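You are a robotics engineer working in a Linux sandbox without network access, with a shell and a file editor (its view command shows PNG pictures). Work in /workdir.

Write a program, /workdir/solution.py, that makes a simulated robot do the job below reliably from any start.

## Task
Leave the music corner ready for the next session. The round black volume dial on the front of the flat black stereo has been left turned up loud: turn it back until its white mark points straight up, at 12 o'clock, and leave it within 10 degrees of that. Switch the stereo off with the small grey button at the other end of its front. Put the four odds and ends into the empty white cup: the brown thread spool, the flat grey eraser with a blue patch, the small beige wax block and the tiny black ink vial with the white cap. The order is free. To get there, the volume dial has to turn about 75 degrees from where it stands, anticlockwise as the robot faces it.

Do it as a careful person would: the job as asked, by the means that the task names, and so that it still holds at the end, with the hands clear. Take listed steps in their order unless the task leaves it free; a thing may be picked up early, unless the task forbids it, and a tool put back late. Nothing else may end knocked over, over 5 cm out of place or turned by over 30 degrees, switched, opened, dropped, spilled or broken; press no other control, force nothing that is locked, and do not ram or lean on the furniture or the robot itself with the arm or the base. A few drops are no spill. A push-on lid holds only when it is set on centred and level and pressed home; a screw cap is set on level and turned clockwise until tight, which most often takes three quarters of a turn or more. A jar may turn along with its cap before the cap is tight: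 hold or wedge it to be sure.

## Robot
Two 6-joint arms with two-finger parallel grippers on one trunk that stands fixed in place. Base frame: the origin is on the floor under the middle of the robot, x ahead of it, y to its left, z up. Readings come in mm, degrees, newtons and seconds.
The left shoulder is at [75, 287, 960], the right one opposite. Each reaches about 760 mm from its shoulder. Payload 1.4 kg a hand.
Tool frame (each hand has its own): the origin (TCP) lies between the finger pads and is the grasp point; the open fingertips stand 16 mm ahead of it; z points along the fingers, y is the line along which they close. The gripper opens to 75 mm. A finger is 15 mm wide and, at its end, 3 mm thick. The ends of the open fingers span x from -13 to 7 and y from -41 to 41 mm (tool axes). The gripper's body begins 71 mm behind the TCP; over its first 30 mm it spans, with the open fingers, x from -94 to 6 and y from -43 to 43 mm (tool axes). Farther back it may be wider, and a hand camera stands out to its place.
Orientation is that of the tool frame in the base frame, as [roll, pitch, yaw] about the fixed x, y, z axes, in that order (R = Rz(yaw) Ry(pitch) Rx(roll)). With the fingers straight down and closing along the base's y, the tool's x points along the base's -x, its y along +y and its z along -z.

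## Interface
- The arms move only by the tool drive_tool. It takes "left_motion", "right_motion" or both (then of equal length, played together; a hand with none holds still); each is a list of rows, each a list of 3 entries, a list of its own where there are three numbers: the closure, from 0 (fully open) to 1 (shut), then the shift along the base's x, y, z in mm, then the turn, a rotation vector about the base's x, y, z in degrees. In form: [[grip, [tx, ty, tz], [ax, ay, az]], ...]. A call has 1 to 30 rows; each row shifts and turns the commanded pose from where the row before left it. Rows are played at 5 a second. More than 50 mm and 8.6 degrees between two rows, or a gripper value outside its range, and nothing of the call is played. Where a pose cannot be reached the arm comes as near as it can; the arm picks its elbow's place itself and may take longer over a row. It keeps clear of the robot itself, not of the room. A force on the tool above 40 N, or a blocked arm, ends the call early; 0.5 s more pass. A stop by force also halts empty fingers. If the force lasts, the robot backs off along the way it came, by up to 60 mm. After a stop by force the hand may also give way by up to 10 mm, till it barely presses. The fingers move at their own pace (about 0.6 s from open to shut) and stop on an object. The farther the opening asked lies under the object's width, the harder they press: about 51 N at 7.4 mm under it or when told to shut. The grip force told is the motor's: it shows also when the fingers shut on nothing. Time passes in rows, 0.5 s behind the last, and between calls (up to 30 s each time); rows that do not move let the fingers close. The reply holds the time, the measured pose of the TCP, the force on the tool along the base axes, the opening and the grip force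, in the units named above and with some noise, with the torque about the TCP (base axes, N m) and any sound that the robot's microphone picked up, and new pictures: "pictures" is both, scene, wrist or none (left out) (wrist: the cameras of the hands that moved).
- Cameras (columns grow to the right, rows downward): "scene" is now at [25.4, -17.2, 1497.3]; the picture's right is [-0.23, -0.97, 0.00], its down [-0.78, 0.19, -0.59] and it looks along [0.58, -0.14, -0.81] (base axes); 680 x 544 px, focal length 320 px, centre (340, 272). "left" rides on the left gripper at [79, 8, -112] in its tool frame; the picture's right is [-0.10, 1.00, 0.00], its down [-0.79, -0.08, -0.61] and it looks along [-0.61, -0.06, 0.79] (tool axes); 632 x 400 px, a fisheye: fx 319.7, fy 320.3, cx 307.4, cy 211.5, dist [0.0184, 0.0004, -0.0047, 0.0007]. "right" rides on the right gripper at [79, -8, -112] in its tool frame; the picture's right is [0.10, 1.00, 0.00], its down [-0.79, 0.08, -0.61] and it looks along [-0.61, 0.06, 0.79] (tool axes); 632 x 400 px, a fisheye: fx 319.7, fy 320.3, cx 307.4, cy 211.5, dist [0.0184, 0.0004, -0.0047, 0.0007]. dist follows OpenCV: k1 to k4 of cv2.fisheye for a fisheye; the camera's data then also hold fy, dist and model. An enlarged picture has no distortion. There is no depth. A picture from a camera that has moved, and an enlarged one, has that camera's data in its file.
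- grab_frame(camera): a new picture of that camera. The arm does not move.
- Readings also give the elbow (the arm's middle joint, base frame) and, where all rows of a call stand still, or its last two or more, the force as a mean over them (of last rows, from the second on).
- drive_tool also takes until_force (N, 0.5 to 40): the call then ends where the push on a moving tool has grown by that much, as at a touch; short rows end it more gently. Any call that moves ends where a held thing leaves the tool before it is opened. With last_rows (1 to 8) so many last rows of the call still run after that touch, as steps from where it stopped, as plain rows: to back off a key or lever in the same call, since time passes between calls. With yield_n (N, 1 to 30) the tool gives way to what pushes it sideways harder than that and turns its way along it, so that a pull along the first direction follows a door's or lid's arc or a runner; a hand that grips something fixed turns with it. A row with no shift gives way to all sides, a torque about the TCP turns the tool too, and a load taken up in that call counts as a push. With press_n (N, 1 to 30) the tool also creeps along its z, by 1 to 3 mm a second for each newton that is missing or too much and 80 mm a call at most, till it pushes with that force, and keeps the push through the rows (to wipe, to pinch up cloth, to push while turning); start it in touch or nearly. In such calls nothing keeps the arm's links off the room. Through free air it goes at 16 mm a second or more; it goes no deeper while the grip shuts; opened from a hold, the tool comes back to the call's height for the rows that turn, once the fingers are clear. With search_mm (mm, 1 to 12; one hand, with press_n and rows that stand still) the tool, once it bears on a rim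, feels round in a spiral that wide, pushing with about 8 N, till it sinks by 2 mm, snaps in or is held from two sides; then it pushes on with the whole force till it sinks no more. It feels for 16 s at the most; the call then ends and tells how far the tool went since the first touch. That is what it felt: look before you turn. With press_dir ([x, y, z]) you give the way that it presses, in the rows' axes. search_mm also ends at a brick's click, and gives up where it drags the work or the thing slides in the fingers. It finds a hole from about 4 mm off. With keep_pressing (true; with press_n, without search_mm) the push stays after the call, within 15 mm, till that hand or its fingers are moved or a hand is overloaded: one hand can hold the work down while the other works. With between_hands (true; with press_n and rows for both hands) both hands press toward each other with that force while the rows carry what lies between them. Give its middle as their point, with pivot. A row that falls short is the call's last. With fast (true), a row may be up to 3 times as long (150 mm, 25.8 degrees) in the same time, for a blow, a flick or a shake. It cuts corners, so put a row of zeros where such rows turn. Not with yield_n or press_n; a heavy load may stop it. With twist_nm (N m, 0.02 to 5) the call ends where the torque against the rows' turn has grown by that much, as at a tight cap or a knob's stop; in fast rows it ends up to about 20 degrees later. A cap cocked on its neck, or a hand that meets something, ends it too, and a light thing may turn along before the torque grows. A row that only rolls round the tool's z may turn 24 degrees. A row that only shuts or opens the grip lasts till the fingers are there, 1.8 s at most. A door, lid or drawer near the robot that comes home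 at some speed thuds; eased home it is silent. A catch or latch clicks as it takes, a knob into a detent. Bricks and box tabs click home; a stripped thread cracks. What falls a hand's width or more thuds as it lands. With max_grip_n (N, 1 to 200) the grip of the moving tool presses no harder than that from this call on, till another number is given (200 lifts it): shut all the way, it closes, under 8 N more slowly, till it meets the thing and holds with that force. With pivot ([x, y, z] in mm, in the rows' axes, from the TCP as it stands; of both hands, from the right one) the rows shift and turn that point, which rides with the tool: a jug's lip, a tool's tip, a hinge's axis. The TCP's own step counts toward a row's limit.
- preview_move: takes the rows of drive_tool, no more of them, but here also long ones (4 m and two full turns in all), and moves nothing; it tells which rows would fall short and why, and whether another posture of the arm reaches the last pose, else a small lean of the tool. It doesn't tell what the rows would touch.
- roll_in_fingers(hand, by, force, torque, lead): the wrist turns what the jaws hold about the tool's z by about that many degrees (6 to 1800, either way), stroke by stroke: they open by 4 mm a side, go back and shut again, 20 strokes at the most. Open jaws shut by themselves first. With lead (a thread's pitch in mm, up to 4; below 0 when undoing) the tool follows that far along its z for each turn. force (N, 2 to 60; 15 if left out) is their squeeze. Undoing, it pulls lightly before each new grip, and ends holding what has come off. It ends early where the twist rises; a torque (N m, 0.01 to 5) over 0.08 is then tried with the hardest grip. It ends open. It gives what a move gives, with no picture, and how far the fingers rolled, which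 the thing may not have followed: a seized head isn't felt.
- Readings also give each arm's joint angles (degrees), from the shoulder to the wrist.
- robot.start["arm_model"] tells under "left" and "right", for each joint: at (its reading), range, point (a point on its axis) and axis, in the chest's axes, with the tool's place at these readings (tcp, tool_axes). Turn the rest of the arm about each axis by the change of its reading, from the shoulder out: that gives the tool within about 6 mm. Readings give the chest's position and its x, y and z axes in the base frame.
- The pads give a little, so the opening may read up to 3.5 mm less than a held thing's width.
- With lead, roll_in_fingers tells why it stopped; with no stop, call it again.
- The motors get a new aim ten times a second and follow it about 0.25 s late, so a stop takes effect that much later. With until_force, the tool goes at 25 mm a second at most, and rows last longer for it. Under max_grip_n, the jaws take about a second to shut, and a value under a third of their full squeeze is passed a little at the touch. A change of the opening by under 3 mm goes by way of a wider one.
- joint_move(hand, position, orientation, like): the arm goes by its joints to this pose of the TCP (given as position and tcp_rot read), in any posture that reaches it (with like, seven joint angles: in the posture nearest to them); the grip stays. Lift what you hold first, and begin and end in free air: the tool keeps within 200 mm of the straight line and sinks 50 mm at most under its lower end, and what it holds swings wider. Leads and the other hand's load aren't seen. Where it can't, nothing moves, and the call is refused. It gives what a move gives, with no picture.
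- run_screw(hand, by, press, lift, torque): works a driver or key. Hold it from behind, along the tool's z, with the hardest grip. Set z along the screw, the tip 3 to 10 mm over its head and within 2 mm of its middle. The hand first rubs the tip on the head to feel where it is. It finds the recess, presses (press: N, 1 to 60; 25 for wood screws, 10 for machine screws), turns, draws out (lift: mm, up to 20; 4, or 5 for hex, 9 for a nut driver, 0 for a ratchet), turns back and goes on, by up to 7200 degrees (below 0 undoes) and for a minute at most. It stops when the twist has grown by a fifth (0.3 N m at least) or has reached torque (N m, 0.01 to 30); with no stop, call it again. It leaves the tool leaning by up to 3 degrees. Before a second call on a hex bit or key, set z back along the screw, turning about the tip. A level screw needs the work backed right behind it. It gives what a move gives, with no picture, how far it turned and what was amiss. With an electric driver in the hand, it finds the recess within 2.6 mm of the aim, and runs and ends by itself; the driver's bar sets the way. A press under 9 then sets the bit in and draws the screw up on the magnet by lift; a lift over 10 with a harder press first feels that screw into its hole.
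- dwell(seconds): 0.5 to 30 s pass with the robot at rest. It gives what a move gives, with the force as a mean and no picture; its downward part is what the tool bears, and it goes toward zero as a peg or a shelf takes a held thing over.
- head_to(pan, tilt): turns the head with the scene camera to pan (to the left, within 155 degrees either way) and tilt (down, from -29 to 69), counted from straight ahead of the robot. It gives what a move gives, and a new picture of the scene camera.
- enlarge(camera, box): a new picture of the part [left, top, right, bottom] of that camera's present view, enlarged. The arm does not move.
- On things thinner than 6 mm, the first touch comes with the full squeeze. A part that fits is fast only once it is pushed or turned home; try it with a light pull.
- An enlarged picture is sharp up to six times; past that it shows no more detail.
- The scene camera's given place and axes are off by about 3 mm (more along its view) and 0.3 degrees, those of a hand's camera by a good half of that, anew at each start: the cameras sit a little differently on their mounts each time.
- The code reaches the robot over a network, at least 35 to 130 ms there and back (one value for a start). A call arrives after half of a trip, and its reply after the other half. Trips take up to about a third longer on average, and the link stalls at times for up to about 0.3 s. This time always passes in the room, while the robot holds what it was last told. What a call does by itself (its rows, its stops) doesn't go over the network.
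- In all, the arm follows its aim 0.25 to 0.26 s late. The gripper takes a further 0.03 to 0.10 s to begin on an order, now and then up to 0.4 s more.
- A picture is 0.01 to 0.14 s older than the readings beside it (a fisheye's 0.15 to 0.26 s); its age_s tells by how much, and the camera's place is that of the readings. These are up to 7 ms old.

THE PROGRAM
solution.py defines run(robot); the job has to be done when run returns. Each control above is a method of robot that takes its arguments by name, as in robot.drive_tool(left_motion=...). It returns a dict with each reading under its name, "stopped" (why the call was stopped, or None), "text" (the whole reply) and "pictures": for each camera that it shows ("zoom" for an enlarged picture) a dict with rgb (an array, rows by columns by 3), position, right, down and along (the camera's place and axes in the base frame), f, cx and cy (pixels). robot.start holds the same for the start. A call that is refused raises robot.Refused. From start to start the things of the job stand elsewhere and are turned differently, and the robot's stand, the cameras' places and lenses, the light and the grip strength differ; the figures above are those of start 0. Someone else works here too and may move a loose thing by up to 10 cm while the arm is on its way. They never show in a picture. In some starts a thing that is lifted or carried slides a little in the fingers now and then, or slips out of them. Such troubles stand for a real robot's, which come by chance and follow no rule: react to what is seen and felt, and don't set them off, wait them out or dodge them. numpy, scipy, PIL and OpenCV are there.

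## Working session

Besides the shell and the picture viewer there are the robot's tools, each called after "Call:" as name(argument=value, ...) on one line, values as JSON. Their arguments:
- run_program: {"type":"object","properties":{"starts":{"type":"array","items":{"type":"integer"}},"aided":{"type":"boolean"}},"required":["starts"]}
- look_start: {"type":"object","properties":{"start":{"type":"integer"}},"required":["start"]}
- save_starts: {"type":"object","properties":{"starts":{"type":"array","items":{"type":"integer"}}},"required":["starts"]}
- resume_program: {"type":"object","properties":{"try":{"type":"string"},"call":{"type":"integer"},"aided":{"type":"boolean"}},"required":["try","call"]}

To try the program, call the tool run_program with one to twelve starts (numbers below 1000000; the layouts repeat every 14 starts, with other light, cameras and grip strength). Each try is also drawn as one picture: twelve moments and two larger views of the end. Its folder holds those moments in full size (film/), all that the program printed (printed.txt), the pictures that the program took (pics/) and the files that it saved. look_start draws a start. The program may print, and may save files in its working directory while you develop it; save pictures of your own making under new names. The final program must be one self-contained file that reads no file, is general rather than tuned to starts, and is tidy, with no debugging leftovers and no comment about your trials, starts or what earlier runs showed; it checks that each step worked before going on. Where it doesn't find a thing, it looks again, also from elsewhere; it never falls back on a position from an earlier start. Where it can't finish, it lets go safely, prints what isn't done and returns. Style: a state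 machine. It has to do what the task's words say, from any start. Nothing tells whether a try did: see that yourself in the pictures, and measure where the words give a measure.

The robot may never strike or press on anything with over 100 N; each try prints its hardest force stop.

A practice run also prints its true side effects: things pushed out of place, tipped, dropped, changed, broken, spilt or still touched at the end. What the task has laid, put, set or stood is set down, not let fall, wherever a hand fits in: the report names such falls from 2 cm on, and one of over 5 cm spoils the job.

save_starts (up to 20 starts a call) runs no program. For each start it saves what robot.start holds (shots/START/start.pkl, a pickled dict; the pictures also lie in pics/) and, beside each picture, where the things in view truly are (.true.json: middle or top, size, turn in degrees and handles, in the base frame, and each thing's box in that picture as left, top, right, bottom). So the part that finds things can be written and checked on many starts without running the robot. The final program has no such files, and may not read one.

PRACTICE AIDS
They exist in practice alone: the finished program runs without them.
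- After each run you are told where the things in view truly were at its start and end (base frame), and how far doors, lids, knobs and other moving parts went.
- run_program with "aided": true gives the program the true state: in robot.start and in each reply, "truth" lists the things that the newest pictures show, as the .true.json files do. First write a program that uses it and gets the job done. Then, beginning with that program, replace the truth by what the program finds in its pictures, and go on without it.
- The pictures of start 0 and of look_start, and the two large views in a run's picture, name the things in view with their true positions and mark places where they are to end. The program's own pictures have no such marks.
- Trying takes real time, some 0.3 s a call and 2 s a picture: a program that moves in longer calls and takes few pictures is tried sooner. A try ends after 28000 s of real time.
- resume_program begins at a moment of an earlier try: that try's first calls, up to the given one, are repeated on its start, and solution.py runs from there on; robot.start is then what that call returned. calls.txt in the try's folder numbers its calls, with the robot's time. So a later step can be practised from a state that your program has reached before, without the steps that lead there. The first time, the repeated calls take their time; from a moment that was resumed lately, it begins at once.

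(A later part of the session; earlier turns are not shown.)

```bash
cd /workdir; ls -R runs/003_start0; cat runs/003_start0/printed.txt | head -30; cat runs/003_start0/calls.txt; ls
```

```text
runs/003_start0:
calls.txt
film
film.png
log.pkl
pics
printed.txt
solution.py

runs/003_start0/film:
00_0s.png
01_0s.png
02_1s.png
03_1s.png
04_1s.png
05_1s.png
06_2s.png
07_2s.png
08_2s.png
09_2s.png
10_3s.png
11_3s.png

runs/003_start0/pics:
000_left.json
000_left.png
000_right.json
000_right.png
000_scene.json
000_scene.png
001_left.json
001_left.png
001_right.json
001_right.png
001_scene.json
001_scene.png
002_scene.json
002_scene.png
003_zoom.json
003_zoom.png
004_zoom.json
004_zoom.png
005_zoom.json
005_zoom.png
006_zoom.json
006_zoom.png
/workdir/runs/003_start0 ['Refused', '__class__', '__delattr__', '__dict__', '__dir__', '__doc__', '__eq__', '__firstlineno__', '__format__', '__ge__', '__getattr__', '__getattribute__', '__getstate__', '__gt__', '__hash__', '__init__', '__init_subclass__', '__le__', '__lt__', '__module__', '__ne__', '__new__', '__reduce__', '__reduce_ex__', '__repr__', '__setattr__', '__sizeof__', '__static_attributes__', '__str__', '__subclasshook__', '__weakref__', '_answer', '_n', 'start']
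clock: 1.2
left_position: [250.7, 175.6, 1035.7]
left_tcp_rot: [179.8, 0.7, 180.0]
left_ft_force: [2.9, -2.6, 2.4]
left_moment: [0.07, -0.07, 0.06]
left_opening: 75.0
left_grasp_force: 0.1
left_joint angles: [28.2, -0.7, 0.0, 92.5, 87.7, 90.5, 28.2]
left_elbow: [71.9, 293.8, 1223.5]
right_position: [259.0, -247.9, 1033.1]
right_tcp_rot: [179.8, 0.1, -179.9]
right_ft_force: [1.6, 2.2, 1.1]
right_moment: [-0.04, -0.01, -0.07]
right_opening: 75.1
right_grasp_force: 0.0
right_joint angles: [12.0, -4.1, 0.0, 96.4, 87.6, 89.8, 11.9]
right_elbow: [62.5, -299.0, 1222.8]
right hand out of reach, approached as far as the arm can: row 3 (row 3: joint 4 at its end (1 is at the shoulder); short by 8.0 mm and 0.0 degrees)
left joints allow a turn about the tool's z of: [80.0, -10.0]
right joints allow a turn about the tool's z of: [40.0, -70.0]
chest position: [0.1, 0.0, 959.9]
chest axes: [[1.0, 0.0, 0.0], [0.0, 1.0, 0.0], [0.0, 0.0, 1.0]]
head pan, tilt: [-13.6, 53.6]
clock: 2.5
left_position: [250.6, 175.7, 1035.6]
left_tcp_rot: [179.8, 0.7, -179.9]
left_ft_force: [1.7, -2.0, 1.1]
left_moment: [0.0, -0.05, 0.06]
left_opening: 75.0
1 1.2 s drive_tool
2 2.5 s head_to
3 2.5 s enlarge
4 2.6 s enlarge
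5 2.8 s enlarge
6 2.9 s enlarge
pics
runs
shots
solution.py
start0
```

View /workdir/runs/003_start0/film.png

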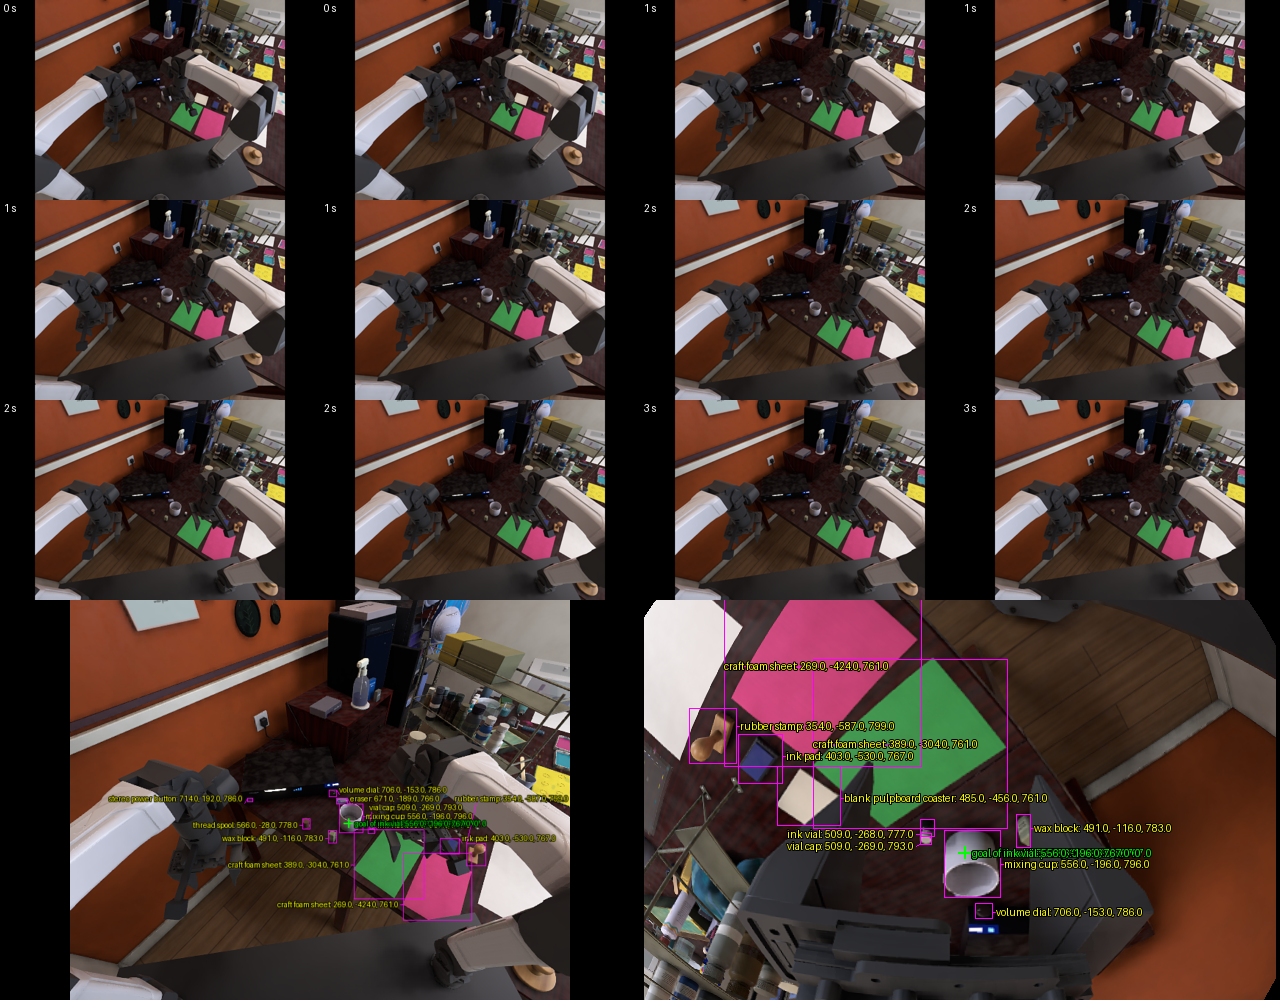

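View /workdir/runs/003_start0/pics/003_zoom.png

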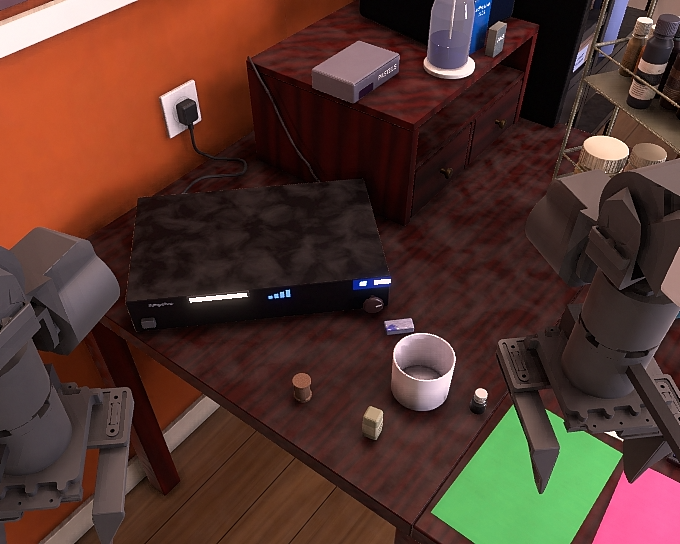

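View /workdir/runs/003_start0/pics/004_zoom.png

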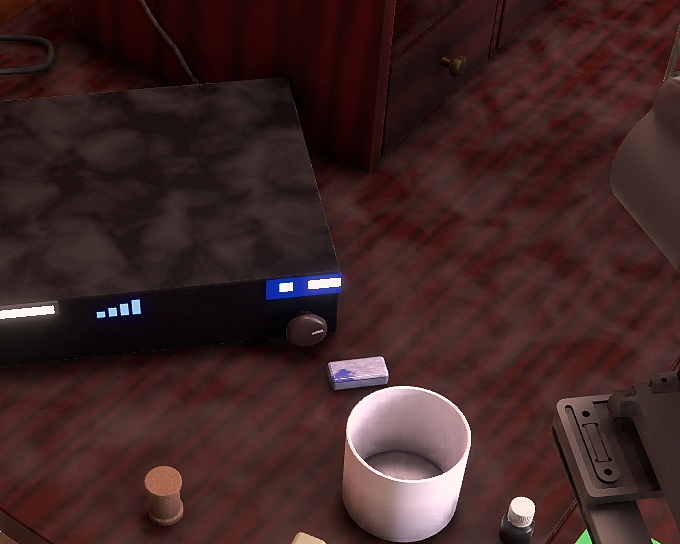

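View /workdir/runs/003_start0/pics/005_zoom.png

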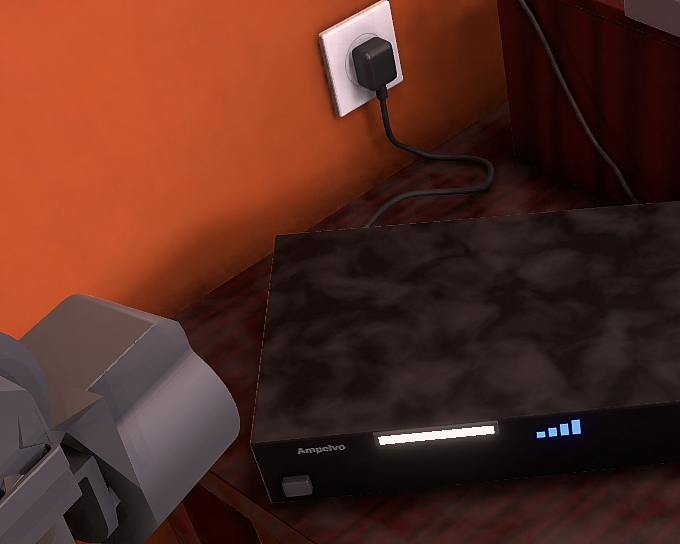

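```bash
mkdir -p /workdir/dev; cd /workdir; cat > dev/k.py <<'EOF'
import numpy as np, pickle
from scipy.spatial.transform import Rotation as Rot
for s in (0,1,7,14,18):
  d=pickle.load(open(f'shots/{s}/start.pkl','rb'))
  for h in ('left','right'):
    m=d['arm_model'][h]; P=np.array(m['point']);A=np.array(m['axis']);T=np.array(m['tcp']);R=np.array(m['tool_axes']).T
    n=A[1]; 
    print(s,h,m['at'],'off',np.round(np.linalg.norm((P[1]-P[0])[:2]),1),'L1',np.round(np.linalg.norm(P[3]-P[1]),1),'L2',np.round(np.linalg.norm(P[4]-P[3]),1),'L3',np.round(np.linalg.norm(np.cross(P[5]-P[4],A[5])),1),
      'p6',np.round(R.T@(P[6]-T),1),'p5',np.round(R.T@(P[5]-T),1),'lat',np.round((P-P[0])@n,1))
    Rr=Rot.from_euler('xyz',d[h+'_tcp_rot'],degrees=True).as_matrix()
    c=d['pictures'][h]
    print('    cam',np.round(Rr.T@(c['position']-d[h+'_position']),1),np.round(Rr.T@c['right'],3),np.round(Rr.T@c['along'],3),c['f'],c['cx'],c['cy'])
EOF
python3 dev/k.py
```

```text
0 left [41.41, 12.06, 0.0, 81.14, 86.46, 90.26, 41.29] off 20.0 L1 264.0 L2 252.2 L3 73.9 p6 [ -44.    0. -131.] p5 [ -73.7  -26.  -166.3] lat [ 0.   0.   0.  -0.   0.   0.1  0.2]
    cam [  79.5    8.  -112.5] [-0.097  0.995 -0.   ] [-0.609 -0.059  0.791] 319.7 307.4 211.5
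0 right [25.44, 6.52, 0.0, 87.85, 85.57, 89.62, 25.22] off 20.0 L1 264.0 L2 252.3 L3 73.9 p6 [ -44.   -0. -131.] p5 [ -79.7   16.9 -166.3] lat [ 0.  -0.  -0.   0.  -0.   0.   0.2]
    cam [  78.    -7.3 -112.6] [0.098 0.995 0.   ] [-0.609  0.06   0.791] 319.7 307.4 211.5
1 left [41.2, 11.64, 0.0, 81.8, 86.43, 89.62, 41.03] off 20.0 L1 264.0 L2 252.3 L3 74.1 p6 [ -44.1   -0.  -131. ] p5 [ -73.8  -26.  -166.2] lat [ 0.  -0.  -0.  -0.  -0.1  0.  -0.2]
    cam [  79.5    7.8 -112.3] [-0.096  0.995  0.001] [-0.61 -0.06  0.79] 319.7 307.4 211.5
1 right [38.99, 6.71, 0.0, 87.61, 85.53, 89.49, 38.63] off 20.0 L1 264.0 L2 252.3 L3 74.0 p6 [ -43.9    0.  -131.1] p5 [ -74.9   24.7 -166.4] lat [ 0.   0.   0.   0.   0.1 -0.   0.4]
    cam [  77.9   -7.6 -112.8] [0.097 0.995 0.002] [-0.609  0.058  0.791] 319.7 307.4 211.5
7 left [0.21, 4.47, 0.0, 89.92, 85.44, 89.76, -0.32] off 20.0 L1 264.0 L2 252.3 L3 74.0 p6 [-4.400e+01  1.000e-01 -1.311e+02] p5 [ -83.5    0.3 -166.4] lat [ 0.  -0.  -0.  -0.  -0.   0.  -0.1]
    cam [  78.4    7.7 -112.6] [-0.098  0.995  0.   ] [-0.609 -0.06   0.791] 319.7 307.4 211.5
7 right [11.72, 7.89, 0.0, 86.22, 85.84, 89.71, 11.79] off 20.0 L1 264.0 L2 252.3 L3 74.0 p6 [-4.40e+01 -1.00e-01 -1.31e+02] p5 [ -82.7    8.  -166.3] lat [ 0.   0.   0.  -0.  -0.  -0.1  0.2]
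    cam [  79.9   -7.4 -112.4] [ 0.098  0.995 -0.   ] [-0.609  0.06   0.791] 319.7 307.4 211.5
14 left [0.24, 4.55, 0.0, 89.13, 86.15, 90.33, -0.22] off 20.0 L1 264.0 L2 252.3 L3 74.0 p6 [ -44.    0. -131.] p5 [ -83.5    0.2 -166.3] lat [ 0.  -0.  -0.  -0.  -0.1  0.   0.2]
    cam [  78.2    7.6 -112.2] [-0.1    0.995  0.002] [-0.608 -0.062  0.792] 319.7 307.4 211.5
14 right [26.52, 8.7, 0.0, 84.37, 85.77, 90.11, 26.38] off 20.0 L1 264.0 L2 252.3 L3 73.9 p6 [ -44.    0. -131.] p5 [ -79.4   17.6 -166.3] lat [ 0.   0.1  0.1  0.   0.   0.  -0.1]
    cam [  79.6   -8.7 -112.6] [0.095 0.995 0.002] [-0.609  0.057  0.791] 319.7 307.4 211.5
18 left [-26.47, 5.84, 0.0, 89.46, 84.51, 90.66, -26.38] off 20.0 L1 264.0 L2 252.2 L3 73.9 p6 [ -43.9   -0.  -131. ] p5 [ -79.4   17.5 -166.4] lat [ 0.  -0.  -0.  -0.   0.  -0.   0.4]
    cam [  78.4    8.3 -112.5] [-0.097  0.995  0.001] [-0.609 -0.06   0.791] 319.7 307.4 211.5
18 right [26.58, 8.66, 0.0, 85.57, 86.48, 89.64, 26.36] off 20.0 L1 264.0 L2 252.3 L3 74.0 p6 [ -44.   -0. -131.] p5 [ -79.4   17.5 -166.3] lat [ 0.   0.   0.   0.1  0.  -0.   0.2]
    cam [  78.8   -9.1 -113. ] [0.099 0.995 0.   ] [-0.61  0.06  0.79] 319.7 307.4 211.5
```

```bash
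cd /workdir; cat > dev/lib.py <<'EOF'
import numpy as np, cv2, pickle
from scipy.spatial.transform import Rotation as Rot
def rv(v): return Rot.from_rotvec(v,degrees=True).as_matrix()
def tov(R): return Rot.from_matrix(R).as_rotvec(degrees=True)
def unit(v): v=np.asarray(v,float); return v/np.linalg.norm(v,axis=-1,keepdims=True)
def pose(r,h): return np.array(r[h+'_position'],float), Rot.from_euler('xyz',r[h+'_tcp_rot'],degrees=True).as_matrix()
BASE={'left':np.array([60,300,960.]),'right':np.array([60,-300,960.])}
LO=np.array([-148,-88,2,-88,2,-118.]);HI=np.array([173,118,175,88,178,118.])
L1,L2,L3,OFF=264.,252.24,73.9,np.degrees(np.arctan2(60,245))
def ik(h,p,R):
    """returns q(6), with nan if out of reach"""
    sg=1 if h=='right' else -1
    w=p+R@[-44,0,-166.4]-BASE[h]
    a=np.arctan2(w[1],w[0]); e=np.array([np.cos(a),np.sin(a),0]); n=np.array([-e[1],e[0],0]); Z=np.array([0,0,1.])
    z=R[:,2]; zi=unit(z-n*(z@n))
    w4=w-L3*zi-20*e
    r,hh=w4@e,w4[2]; d=np.hypot(r,hh)
    c=(d*d-L1*L1-L2*L2)/(2*L1*L2)
    if abs(c)>1: return np.full(6,np.nan)
    el=np.arccos(c); q2=np.arctan2(r,hh)-np.arctan2(L2*np.sin(el),L1+L2*np.cos(el))
    q3=np.degrees(el)+OFF; q2=np.degrees(q2)
    pitch=np.degrees(np.arctan2(zi@e,zi[2]))%360
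    q4=pitch-q2-q3
    a5=np.cross(n,zi)
    q5=np.degrees(np.arcsin(np.clip(z@n,-1,1)))
    y0=np.cross(z,a5)
    q6=np.degrees(np.arctan2(R[:,0]@y0,R[:,0]@a5))
    return np.array([sg*np.degrees(a),q2,q3,q4,90+sg*q5,sg*q6])
def fk(h,q,links=False):
    sg=1 if h=='right' else -1
    R=rv([0,0,sg*q[0]]); p=BASE[h]+R@[20,0,0]; P=[p]
    R=R@rv([0,q[1],0]); p=p+R@[0,0,L1]; P.append(p)
    R=R@rv([0,q[2],0]); p=p+R@[-60,0,245]; P.append(p)
    R=R@rv([0,q[3],0]); p=p+R@[0,0,L3]; P.append(p)
    R=R@rv([-sg*(q[4]-90),0,0])@rv([0,0,sg*q[5]])
    p=p+R@[44,0,166.4]
    return (p,R,P) if links else (p,R)
def q6(r,h): q=r[h+'_joint angles']; return np.array(q[:2]+q[3:],float)
def orient(az,tilt,roll):
    """tool z leans by tilt from straight down toward azimuth az; roll about tool z"""
    return rv([0,0,az])@rv([0,180-tilt,0])@rv([0,0,roll])
def camR(c): return np.array([c['right'],c['down'],c['along']],float).T
def project(c,P,R=None,pos=None):
    R=camR(c) if R is None else R; pos=np.array(c['position']) if pos is None else pos
    X=(np.asarray(P,float)-pos)@R
    if c.get('model')=='fisheye':
        r=np.hypot(X[...,0],X[...,1])+1e-12; t=np.arctan2(r,X[...,2]); k=c['dist']
        td=t*(1+k[0]*t**2+k[1]*t**4+k[2]*t**6+k[3]*t**8)
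        return np.stack([c['cx']+c['f']*td*X[...,0]/r,c['cy']+c['fy']*td*X[...,1]/r],-1)
    return np.stack([c['cx']+c['f']*X[...,0]/X[...,2],c['cy']+c.get('fy',c['f'])*X[...,1]/X[...,2]],-1)
def rays(c,uv,R=None):
    R=camR(c) if R is None else R
    uv=np.asarray(uv,float); x=(uv[...,0]-c['cx'])/c['f']; y=(uv[...,1]-c['cy'])/c.get('fy',c['f'])
    if c.get('model')=='fisheye':
        td=np.hypot(x,y)+1e-12; t=td.copy(); k=c['dist']
        for _ in range(6): t=td/(1+k[0]*t**2+k[1]*t**4+k[2]*t**6+k[3]*t**8)
        d=np.stack([np.sin(t)*x/td,np.sin(t)*y/td,np.cos(t)],-1)
    else: d=unit(np.stack([x,y,np.ones_like(x)],-1))
    return d@R.T
def onplane(c,uv,axis,val):
    d=rays(c,uv); o=np.array(c['position']); t=(val-o[axis])/d[...,axis]; return o+d*t[...,None]
def ortho(c,x0,x1,y0,y1,z=760,s=1.):
    X,Y=np.meshgrid(np.arange(x1,x0,-s),np.arange(y1,y0,-s),indexing='ij')
    uv=project(c,np.stack([X,Y,np.full_like(X,z,dtype=float)],-1)).astype(np.float32)-0.5
    return cv2.remap(c['rgb'],uv[...,0],uv[...,1],cv2.INTER_LINEAR)
def save(n,im): cv2.imwrite(n,np.ascontiguousarray(im[...,::-1]) if im.ndim==3 else im)
def gam(im,g=0.55): return (255*(im/255.)**g).astype(np.uint8)
class Arm:
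    def __init__(s,robot,h,log):
        s.robot,s.h,s.log=robot,h,log; s.p,s.R=pose(robot.start,h); s.g=0; s.r=robot.start
    def rows(s,p,R,g=None,step=40,astep=7):
        if g is not None: s.g=g
        dp=np.asarray(p,float)-s.p; dv=tov(R@s.R.T)
        n=int(max(1,np.ceil(np.linalg.norm(dp)/step),np.ceil(np.linalg.norm(dv)/astep)))
        s.p,s.R=np.asarray(p,float),R
        return [[s.g,(dp/n).tolist(),(dv/n).tolist()]]*n
    def go(s,p,R,g=None,step=40,astep=7,**k):
        r=s.robot.drive_tool(**{s.h+'_motion':s.rows(p,R,g,step,astep)},**k); s.r=r; s.log.append(r)
        pp,RR=pose(r,s.h)
        print(s.h,'err',np.round(pp-s.p,1),np.round(tov(RR@s.R.T),1),'F',r[s.h+'_ft_force'],'q',r[s.h+'_joint angles'],r['stopped'],[l for l in r['text'].split('\n') if 'reach' in l or 'sound' in l])
        return r
EOF
cat > dev/t1.py <<'EOF'
from lib import *
np.set_printoptions(precision=1,suppress=True)
for s in (0,7,18):
  d=pickle.load(open(f'../shots/{s}/start.pkl','rb'))
  for h in ('left','right'):
    p,R=pose(d,h); q=q6(d,h); pf,Rf=fk(h,q)
    print(q,ik(h,p,R),pf-p,tov(Rf@R.T))
    m=d['arm_model'][h]; 
    # POE check
    dq=np.array([10,20,0,-10,-30,25,40.]); T=np.array(m['tcp'])+[0,0,960];RR=np.array(m['tool_axes']).T
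    for i in (6,5,4,3,1,0):
        Q=rv(np.array(m['axis'][i])*dq[i]); o=np.array(m['point'][i])+[0,0,960]; T=o+Q@(T-o); RR=Q@RR
    q2=np.delete(np.array(m['at'])+dq,2); pf,Rf=fk(h,q2); print('   ',pf-T,tov(Rf@RR.T),ik(h,pf,Rf)-q2)
log=pickle.load(open('../runs/003_start0/log.pkl','rb'))
c=log[2]['pictures']['scene']
im=gam(ortho(c,0,1300,-900,700,s=1.5)).copy()
for x in range(0,1300,100): cv2.putText(im,str(x),(0,int((1300-x)/1.5)),0,0.4,(255,255,0)); cv2.line(im,(30,int((1300-x)/1.5)),(40,int((1300-x)/1.5)),(255,255,0))
for y in range(-900,700,100): cv2.putText(im,str(y),(int((700-y)/1.5),12),0,0.4,(255,255,0)); cv2.line(im,(int((700-y)/1.5),0),(int((700-y)/1.5),25),(255,255,0))
save('o.png',im)
c=log[3]['pictures']['zoom']
print(onplane(c,[[137,197],[128,300],[392,277],[363,179]],2,822))
print(onplane(c,[[137,331],[389,309]],2,760))
print(onplane(c,[[137,331],[389,309],[128,300],[392,277]],0,718))
print(onplane(c,[[405,220],[412,538],[100,315]],2,760))
EOF
cd dev; python3 t1.py
```

```text
[41.4 12.1 81.1 86.5 90.3 41.3] [41.4 12.1 81.1 86.5 89.7 41.3] [-1.2 -1.3  0.3] [-0.4  0.4 -0. ]
    [-119.   -78.5   34.8] [-29.5  37.  -17.6] [ 0. -0.  0. -0. -0. -0.]
[25.4  6.5 87.8 85.6 89.6 25.2] [25.4  6.5 87.8 85.6 90.4 25.2] [ 0.9 -2.2 -0. ] [-0.7 -0.4 -0. ]
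    [-89.7 106.3  31.3] [37.7 26.8 16.9] [ 0. -0.  0. -0. -0.  0.]
[ 0.2  4.5 89.9 85.4 89.8 -0.3] [ 0.3  4.4 90.  85.4 90.2 -0.2] [0.3 1.5 0.1] [ 0.4 -0.   0. ]
    [ -32.8 -135.7   22.1] [-45.8   8.2 -17.1] [-0. -0.  0. -0.  0. -0.]
[11.7  7.9 86.2 85.8 89.7 11.8] [11.7  7.9 86.2 85.9 90.3 11.8] [ 0.5 -1.7 -0.2] [-0.6 -0.2 -0. ]
    [-60.7 125.5  27.2] [43.1 17.2 17. ] [ 0. -0.  0. -0.  0.  0.]
[-26.5   5.8  89.5  84.5  90.7 -26.4] [-26.5   5.8  89.6  84.5  89.3 -26.4] [ 1.8 -3.5 -0.4] [-1.2 -0.6 -0. ]
    [  37.9 -139.1    8.5] [-46.2 -13.7 -17.7] [ 0. -0.  0. -0.  0.  0.]
[26.6  8.7 85.6 86.5 89.6 26.4] [26.6  8.6 85.6 86.5 90.4 26.4] [ 1.  -2.  -0.4] [-0.7 -0.3  0. ]
    [-91.6 104.7  31.7] [37.3 27.7 16.3] [ 0. -0.  0. -0.  0.  0.]
[[ 986.1  215.   822. ]
 [ 732.   210.   822. ]
 [ 726.4 -188.3  822. ]
 [ 984.2 -185.3  822. ]]
[[ 725.2  210.8  760. ]
 [ 717.5 -185.5  760. ]]
[[ 718.   208.5  767.8]
 [ 718.  -185.6  759.5]
 [ 718.   205.6  835.7]
 [ 718.  -186.1  830.2]]
[[ 934.4 -256.9  760. ]
 [ 340.8 -141.4  760. ]
 [ 767.8  271.4  760. ]]
```

View /workdir/dev/o.png

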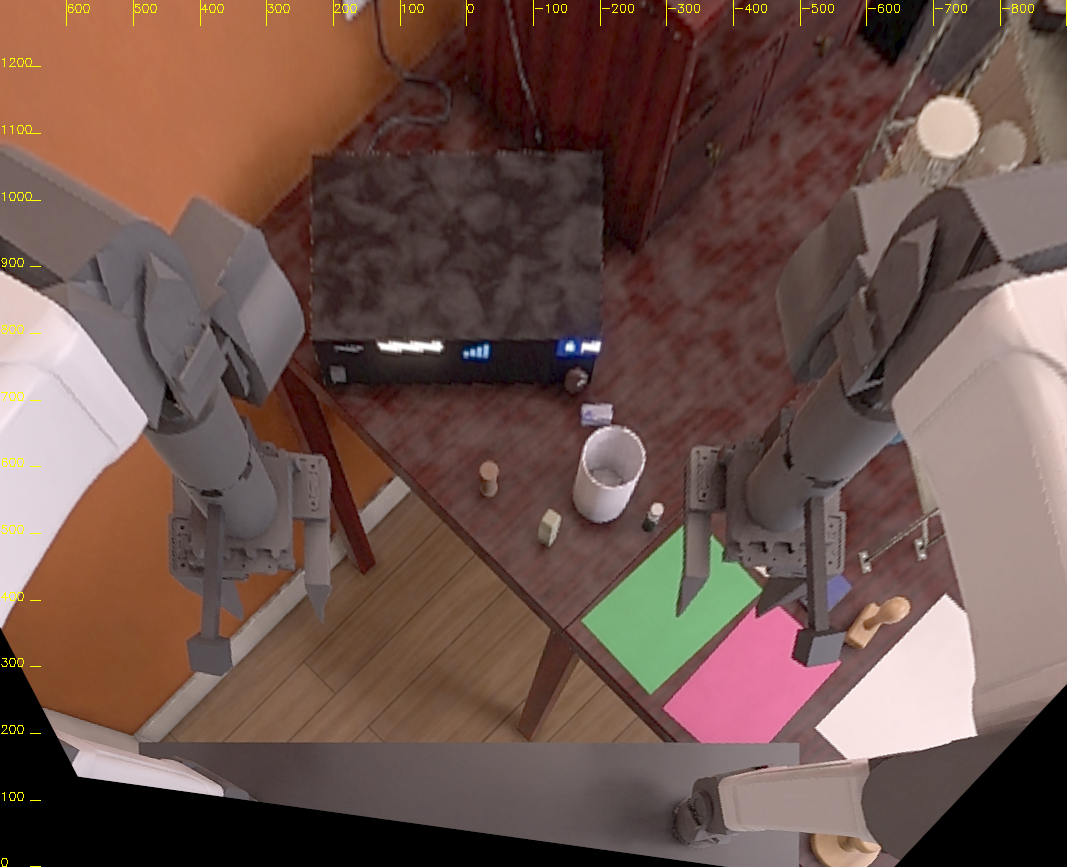

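```bash
cd /workdir; sed -i 's/90+sg\*q5,sg\*q6/90-sg*q5,sg*q6/; s/rv(\[-sg\*(q\[4\]-90),0,0\])/rv([sg*(q[4]-90),0,0])/' dev/lib.py; cd dev; python3 t1.py | head -6
cat > t2.py <<'EOF'
from lib import *
np.set_printoptions(precision=1,suppress=True)
C=np.array([32,-11,1505.])
for name,ax in (('y',1),('x',0)):
  best=[]
  for x in range(350,600,50):
   for y in range(-100,200,50):
    for z in range(1000,1250,50):
      p=np.array([x,y,z],float); v=unit(p-C)
      for sg in (1,-1):
        for a in range(0,360,15):
          zz=rv(v*a)@unit(np.cross(v,[0,0,1]))
          R=np.array([np.cross(sg*v,zz),sg*v,zz]).T if ax==1 else np.array([sg*v,np.cross(zz,sg*v),zz]).T
          q=ik('right',p,R); m=np.min(np.minimum(q-LO,HI-q))
          if m>0: best.append((round(m),x,y,z,sg,a,q,tov(R)))
  best.sort(key=lambda t:-t[0])
  for sg in (1,-1):
    for b in [b for b in best if b[4]==sg][:3]: print(name,b)
EOF
python3 t2.py
```

```text
[41.4 12.1 81.1 86.5 90.3 41.3] [41.4 12.1 81.1 86.5 90.3 41.3] [-0.1 -0.   0. ] [ 0. -0.  0.]
    [ 0. -0. -0.] [0. 0. 0.] [ 0. -0.  0. -0.  0.  0.]
[25.4  6.5 87.8 85.6 89.6 25.2] [25.4  6.5 87.8 85.6 89.6 25.2] [-0.1 -0.1  0.2] [ 0. -0.  0.]
    [ 0. -0.  0.] [-0.  0.  0.] [ 0. -0.  0. -0.  0.  0.]
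[ 0.2  4.5 89.9 85.4 89.8 -0.3] [ 0.3  4.4 90.  85.4 89.8 -0.2] [0.3 0.3 0.1] [ 0. -0.  0.]
    [-0.1  0.1  0.1] [-0.  0.  0.] [-0. -0.  0. -0.  0. -0.]
y (9, 550, 150, 1050, 1, 210, array([  34.5,   71.4,   63.1,  -78.7,   42.9, -109.4]), array([-64.6, -25.3, -43.1]))
y (8, 550, 150, 1100, 1, 210, array([  34.3,   67.3,   60.5,  -74.4,   42.2, -110.5]), array([-62.6, -27.5, -45. ]))
y (8, 550, 150, 1150, 1, 225, array([  38.1,   68.2,   54.9,  -77.1,   58.4, -110.4]), array([-53.3, -17.2, -54.1]))
y (34, 350, -100, 1150, -1, 195, array([  8. , -18.3, 141.3, -50.4,  36. ,  62.3]), array([-12.1,  90.8,  90.4]))
y (34, 350, -50, 1150, -1, 195, array([ 16.4,  -9.9, 135.1, -52.4,  35.9,  63. ]), array([-18.6,  92.2,  97.4]))
y (34, 550, 100, 1200, -1, 210, array([ 24.9,  60.7,  38.5, -54.2,  37.9,  71.8]), array([-33.7,  68.4, 104.8]))
x (42, 350, -50, 1200, 1, 195, array([ 25.1, -25. , 133.3, -34.1,  43.6, -33.9]), array([-68.4,  41.1,  22.6]))
x (39, 350, 0, 1150, 1, 195, array([ 30.4, -12.7, 135.7, -48.4,  40.7, -29.1]), array([-71.1,  39.7,  33. ]))
x (38, 350, 0, 1200, 1, 195, array([ 30.4, -15.1, 127.3, -39. ,  40.1, -32.2]), array([-71.8,  36.1,  30.2]))
x (15, 350, -100, 1050, -1, 150, array([ 6. , 21. , 99. , 70.8, 17.4, 46.5]), array([ -49.5, -110. ,  -74.2]))
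x (14, 350, -100, 1000, -1, 150, array([  6. ,  26.4, 104.7,  63.1,  16.4,  45.7]), array([ -50.4, -107.3,  -73. ]))
x (14, 350, -50, 1000, -1, 150, array([14.6, 33.6, 93.8, 67.9, 16.1, 45.4]), array([ -41.8, -108.2,  -67.4]))
```

```bash
cd /workdir; cat > solution.py <<'EOF'
import sys; sys.path.insert(0,'/workdir/dev')
from lib import *
np.set_printoptions(precision=1,suppress=True)
def run(robot):
    log=[robot.start]; out={}
    L=Arm(robot,'left',log); A=Arm(robot,'right',log)
    L.go([300,400,1030],orient(25,20,0))
    robot.head_to(pan=-8,tilt=45)
    def snap(name):
        r=robot.grab_frame(camera='scene'); c=r['pictures']['scene']
        p,R=pose(A.r,'right'); u=project(c,p+R@[-10,0,-90]); w=130
        z=robot.enlarge(camera='scene',box=[int(u[0]-w*1.25),int(u[1]-w),int(u[0]+w*1.25),int(u[1]+w)])['pictures']['zoom']
        out[name]=(A.r,z)
    A.go([350,-150,1100],orient(20,50,0))
    A.go([350,-50,1200],rv([-68.4,41.1,22.6])); snap('front_open')
    A.go(A.p,A.R,g=0.68); A.go(A.p,A.R,pictures='wrist');snap('front_24')
    A.go(A.p,A.R,g=1); A.go(A.p,A.R,pictures='wrist'); snap('front_shut')
    A.go([350,-100,1150],rv([-12.1,90.8,90.4])); snap('side_shut')
    A.go(A.p,A.R,g=0.68); A.go(A.p,A.R); snap('side_24')
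    A.go(A.p,A.R,g=0); A.go(A.p,A.R,pictures='wrist'); snap('side_open')
    pickle.dump(out,open('out.pkl','wb'))
EOF
```

```text
(no output)
```

Call:
run_program(starts=[0])

```text
start 0: the program ran to its end; ended at 21 s after 25 calls; force stops 0; side effects: none; picture: runs/004_start0/film.png
truly, at the start (base frame, mm): thread spool middle [566.0, -28.0, 778.0], turned -45.0 degrees; mixing cup middle [556.0, -196.0, 796.0], turned -57.0 degrees; eraser middle [671.0, -189.0, 766.0], turned 1.0 degrees; wax block middle [491.0, -116.0, 783.0], turned -34.0 degrees; ink vial middle [509.0, -268.0, 777.0], turned -45.0 degrees; volume dial middle [706.0, -153.0, 786.0], turned to 75.0 degrees (shut -120.0, open 120.0); stereo power button middle [714.0, 192.0, 786.0], slid to -0.0 (shut 0.0, open 4.0); craft foam sheet middle [389.0, -304.0, 761.0]; vial cap middle [509.0, -269.0, 793.0], turned -45.0 degrees; craft foam sheet middle [269.0, -424.0, 761.0]; blank pulpboard coaster middle [485.0, -456.0, 761.0], turned -40.0 degrees
truly, at the end (base frame, mm): thread spool middle [566.0, -28.0, 778.0], turned -45.0 degrees; mixing cup middle [556.0, -196.0, 796.0], turned -57.0 degrees; eraser middle [671.0, -189.0, 766.0], turned 1.0 degrees; wax block middle [491.0, -116.0, 783.0], turned -34.0 degrees; ink vial middle [509.0, -268.0, 777.0], turned -45.0 degrees; volume dial middle [706.0, -153.0, 786.0], turned to 75.0 degrees (shut -120.0, open 120.0); stereo power button middle [714.0, 192.0, 786.0], slid to -0.0 (shut 0.0, open 4.0); vial cap middle [509.0, -269.0, 793.0], turned -45.0 degrees; craft foam sheet middle [389.0, -304.0, 761.0]
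truly, parts that move: volume dial turns from -120 (shut) to 120 (open) degrees: 75 at the start, 75 to 75 on the way, 75 at the end; stereo power button slides from 0 (shut) to 4 (open) mm: -0 at the start, -0 to -0 on the way, -0 at the end
left err [-2.7 -1.6  0.1] [-0.2  0.4  0.1] F [0.0, -1.3, 0.1] q [-22.4, -10.7, 0.0, 102.6, 68.5, 90.9, 2.6] None []
right err [ 0.2  0.1 -0.2] [ 0.1  0.4 -0.3] F [3.5, 1.5, 4.4] q [30.5, -19.0, 0.0, 104.4, 45.4, 98.1, 7.2] None []
right err [-2.5  0.2  2.8] [0.4 0.2 0.1] F [-2.1, 0.5, 2.4] q [25.5, -25.5, 0.0, 133.2, -33.8, 44.1, -33.4] None []
right err [-1.7  0.3  3. ] [ 0.2 -0.4  0. ] F [-0.1, 1.1, -1.1] q [25.3, -25.2, 0.0, 133.2, -34.3, 43.9, -33.9] None []
right err [-1.6  0.4  2.6] [ 0.2 -0.3  0. ] F [-0.1, 0.8, 0.4] q [25.4, -25.2, 0.0, 133.3, -34.2, 43.9, -33.9] None []
right err [-1.5  0.4  2.5] [ 0.1 -0.5  0.1] F [-0.4, 1.1, -0.4] q [25.4, -25.2, 0.0, 133.3, -34.1, 43.9, -34.1] None []
right err [-1.5  0.3  2.5] [ 0.1 -0.5  0.1] F [-1.7, 0.3, 0.7] q [25.4, -25.2, 0.0, 133.3, -34.1, 43.9, -34.1] None []
right err [-0.5  0.5  2.9] [-0.1 -0.6 -0.2] F [-0.5, 1.8, 3.0] q [8.2, -18.8, 0.0, 141.1, -50.1, 36.4, 61.9] None []
right err [-0.8  0.9  2.8] [-0.1 -0.6 -0.2] F [0.8, 1.1, 1.9] q [8.3, -18.8, 0.0, 141.1, -50.1, 36.5, 61.8] None []
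right err [-0.8  0.9  2.7] [-0.1 -0.6 -0.2] F [0.8, 0.3, 1.1] q [8.3, -18.8, 0.0, 141.2, -50.1, 36.5, 61.8] None []
right err [-1.   0.7  2.3] [-0.  -0.6 -0.1] F [0.8, 0.6, 1.5] q [8.3, -18.8, 0.0, 141.2, -50.1, 36.5, 61.9] None []
right err [-1.   0.7  2.3] [-0.  -0.6 -0.1] F [0.2, 0.6, 1.8] q [8.3, -18.8, 0.0, 141.2, -50.1, 36.5, 61.9] None []
```

```bash
cd /workdir/dev; cat > t3.py <<'EOF'
from lib import *
out=pickle.load(open('../runs/004_start0/out.pkl','rb'))
ims=[]
for name in ('front_open','front_24','front_shut','side_open','side_24','side_shut'):
    r,c=out[name]; p,R=pose(r,'right'); s=0.5
    a,b=np.meshgrid(np.arange(-125,125,s),np.arange(-200,40,s))
    X=np.stack([0*a,a,b],-1) if 'front' in name else np.stack([a,0*a,b],-1)
    uv=project(c,p+X@R.T).astype(np.float32)-0.5
    im=gam(cv2.remap(c['rgb'],uv[...,0],uv[...,1],cv2.INTER_LINEAR),0.6).copy()
    for i in range(-120,125,20):
        for j in range(-200,40,20): cv2.circle(im,(int((i+125)/s),int((j+200)/s)),2 if i and j else 3,(255,255,0) if i and j else (0,255,0),-1)
    cv2.putText(im,name+' %.1f'%r['right_opening'],(5,15),0,0.5,(255,255,255))
    ims.append(im)
save('o.png',np.vstack([np.hstack(ims[:3]),np.hstack(ims[3:])]))
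EOF
python3 t3.py
```

```text
(no output)
```

View /workdir/dev/o.png

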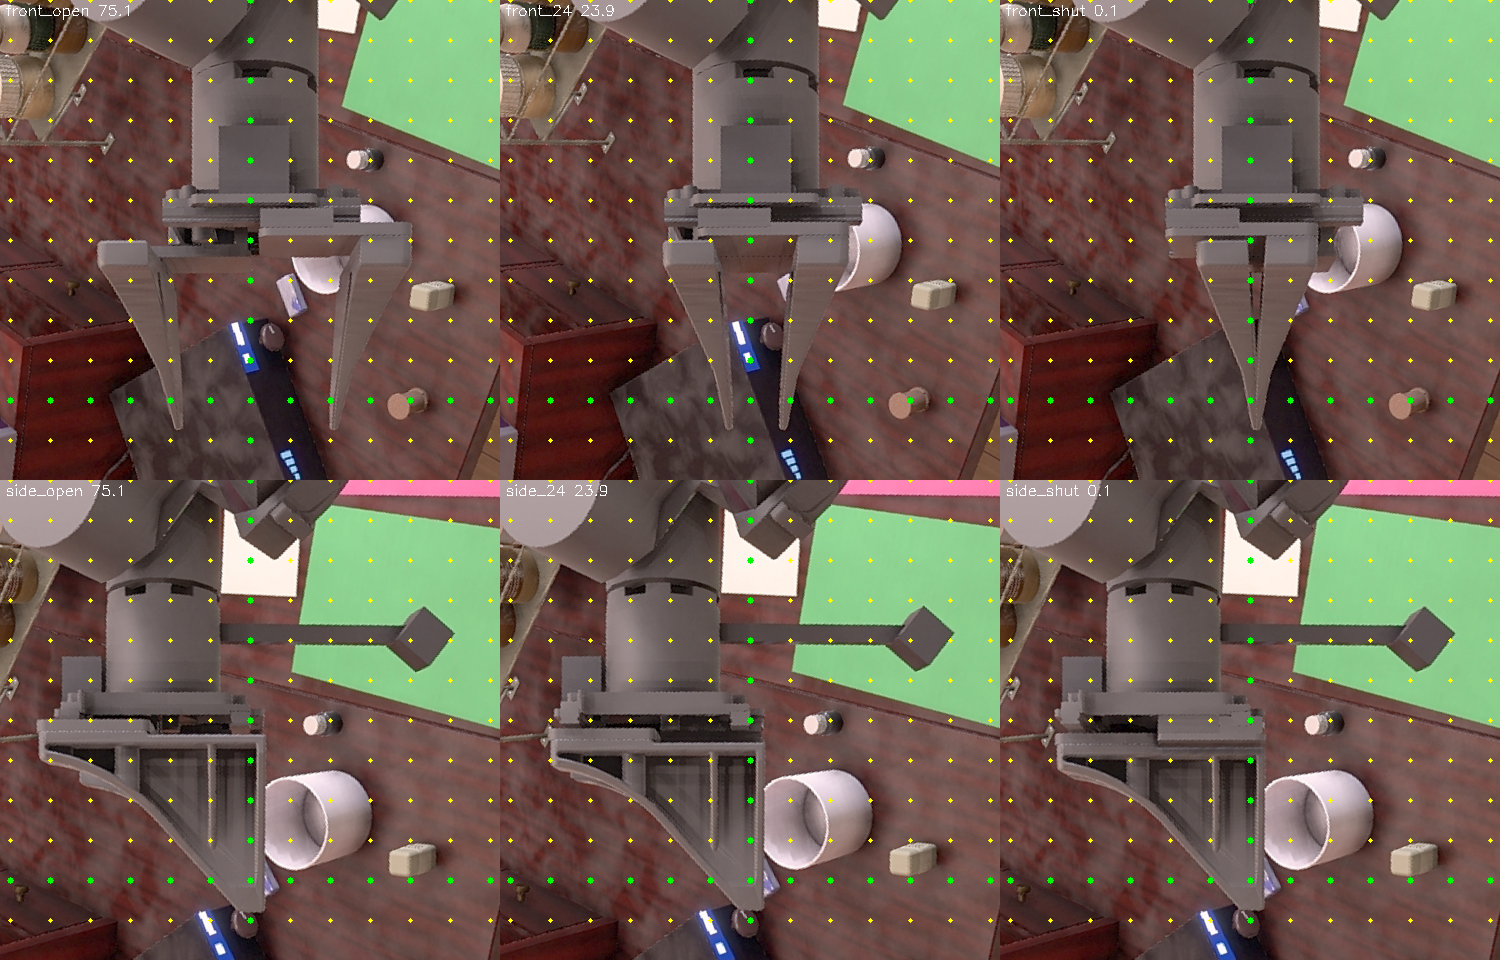

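```bash
cd /workdir/dev; cat > geo.py <<'EOF'
from lib import *
import json
def layout(s):
    th={}
    for ss in (s%14,s%14+14):
        if ss>19: continue
        for c in ['scene','left','right']:
            for t in json.load(open(f'/workdir/shots/{ss}/pics/000_{c}.true.json'))['things']: th[t['name']]=t
    return th
def hand_pts(w,h='right'):
    P=[]
    for z in (16,10,3,-5,-13,-21,-30,-40,-50,-60,-71):
        xl=np.interp(-z,[-16,0,20,40,50,60,71],[-2,-14,-30,-48,-61,-86,-94])
        for x in np.linspace(xl,6,max(2,int((6-xl)/12)+2)):
            for s in (1,-1):
                P+=[(x,s*w/2,z),(x,s*(w/2+3+0.31*(16-z)),z)]
    nf=len(P)
    b=max(48,w/2+32)
    for x in np.linspace(-94,6,7):
        for y in np.linspace(-b,b,7):
            P+=[(x,y,-72),(x,y,-95)]
    for z in (-115,-135,-155,-180,-200):
        for a in np.arange(0,6.28,0.52): P.append((-44+(29 if z>-150 else 36)*np.cos(a),(29 if z>-150 else 36)*np.sin(a),z))
    cy=-8 if h=='right' else 8
    for dx,dz in ((16,0),(-16,0),(0,16),(0,-16),(8,8),(-8,8),(8,-8)):
        for y in (-15,0,15): P.append((86+dx,cy+y,-121+dz))
    for x in range(-10,70,12): P.append((x,0,-118))
    return np.array(P,float),nf
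def sbox(P,lo,hi):
    d=np.maximum(np.array(lo)-P,P-np.array(hi)); return np.linalg.norm(np.maximum(d,0),axis=-1)+np.minimum(d.max(-1),0)
def scyl(P,c,r,z0,z1):
    d=np.stack([np.hypot(P[...,0]-c[0],P[...,1]-c[1])-r,np.maximum(z0-P[...,2],P[...,2]-z1)],-1)
    return np.linalg.norm(np.maximum(d,0),axis=-1)+np.minimum(d.max(-1),0)
def ikv(h,p,R):
    sg=1 if h=='right' else -1
    w=p+R@np.array([-44,0,-166.4])-BASE[h]
    a=np.arctan2(w[...,1],w[...,0]); e=np.stack([np.cos(a),np.sin(a),0*a],-1); n=np.stack([-e[...,1],e[...,0],0*a],-1)
    dot=lambda a,b:(a*b).sum(-1)
    z=R[...,2]; zi=unit(z-n*dot(z,n)[...,None])
    w4=w-L3*zi-20*e
    r,hh=dot(w4,e),w4[...,2]; d=np.hypot(r,hh)
    c=(d*d-L1*L1-L2*L2)/(2*L1*L2)
    el=np.arccos(np.clip(c,-1,1)); q2=np.degrees(np.arctan2(r,hh)-np.arctan2(L2*np.sin(el),L1+L2*np.cos(el)))
    q3=np.degrees(el)+OFF
    q4=np.degrees(np.arctan2(dot(zi,e),zi[...,2]))%360-q2-q3
    a5=np.cross(n,zi); q5=np.degrees(np.arcsin(np.clip(dot(z,n),-1,1))); y0=np.cross(z,a5)
    q6=np.degrees(np.arctan2(dot(R[...,0],y0),dot(R[...,0],a5)))
    return np.stack([sg*np.degrees(a),q2,q3,q4,90-sg*q5,sg*q6],-1), L1+L2-d
EOF
cat > t4.py <<'EOF'
from geo import *
np.set_printoptions(precision=1,suppress=True,linewidth=200)
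H,nf=hand_pts(40)
for s in range(14):
    th=layout(s); D=np.array(th['volume dial']['centre']); C=th['mixing cup']['centre']
    out=[]
    for rho0 in (0,180):
      best=[]
      for al in range(15,91,5):
       for dr in (-20,-10,0,10,20):
        phis=np.arange(-90,91,5)
        R0=orient(0,90-al,rho0+dr)
        R=rv(np.outer(phis,[1,0,0]))@R0
        p=D+[3,0,0]-R@np.array([2,0,11.])
        q,slack=ikv('right',p,R); m=np.minimum(q-LO,HI-q).min(-1)
        P=p[:,None]+H@R.transpose(0,2,1)
        cl=np.minimum(np.minimum(P[...,2]-760,scyl(P,C,42,760,832))[:,:].min(1),12+sbox(P,[D[0]+13,D[1]-33,760],[D[0]+273,D[1]+367,832]).min(1))
        ok=(slack>5)&(m>3)&(cl>6)
        run=0
        for i,o in enumerate(ok):
            run=run+1 if o else 0
            if run: best.append(((run-1)*5-abs(dr)*0.6,al,dr,phis[i]-(run-1)*5,phis[i],round(cl[i-run+1:i+1].min())))
      best.sort(key=lambda t:-t[0]); out.append([tuple(int(v) for v in b[1:]) for b in best[:1]]+[tuple(int(v) for v in b[1:]) for b in best if b[2]==0][:1])
    print(s,D[:2],C[:2]-D[:2],out)
EOF
python3 t4.py
```

```text
0 [ 706. -153.] [-150.  -43.] [[(40, 20, -35, -10, 8)], []]
1 [ 670. -118.] [-251.   25.] [[(35, 0, -40, 40, 6), (35, 0, -40, 40, 6)], []]
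2 [ 670. -118.] [-169.   36.] [[(45, -20, -15, 45, 7), (55, 0, 20, 40, 6)], []]
3 [ 741. -118.] [-206.   84.] [[(35, 0, 5, 40, 6), (35, 0, 5, 40, 6)], []]
4 [ 670. -118.] [-138.  -16.] [[], []]
5 [ 706. -153.] [-195.   68.] [[(35, 0, -40, 40, 6), (35, 0, -40, 40, 6)], []]
6 [ 741. -118.] [-184.   55.] [[(35, 0, 5, 40, 6), (35, 0, 5, 40, 6)], []]
7 [ 705. -153.] [-156.   14.] [[(50, -20, 20, 55, 6)], []]
8 [705. -83.] [-125.   11.] [[(50, -20, 35, 55, 6)], []]
9 [ 670. -118.] [-145.  -30.] [[], []]
10 [ 741. -118.] [-148.   16.] [[], []]
11 [ 705. -153.] [-210.   58.] [[(35, 0, -40, 40, 6), (35, 0, -40, 40, 6)], []]
12 [ 706. -153.] [-151.  -19.] [[], []]
13 [ 670. -118.] [-157.  -27.] [[], []]
```

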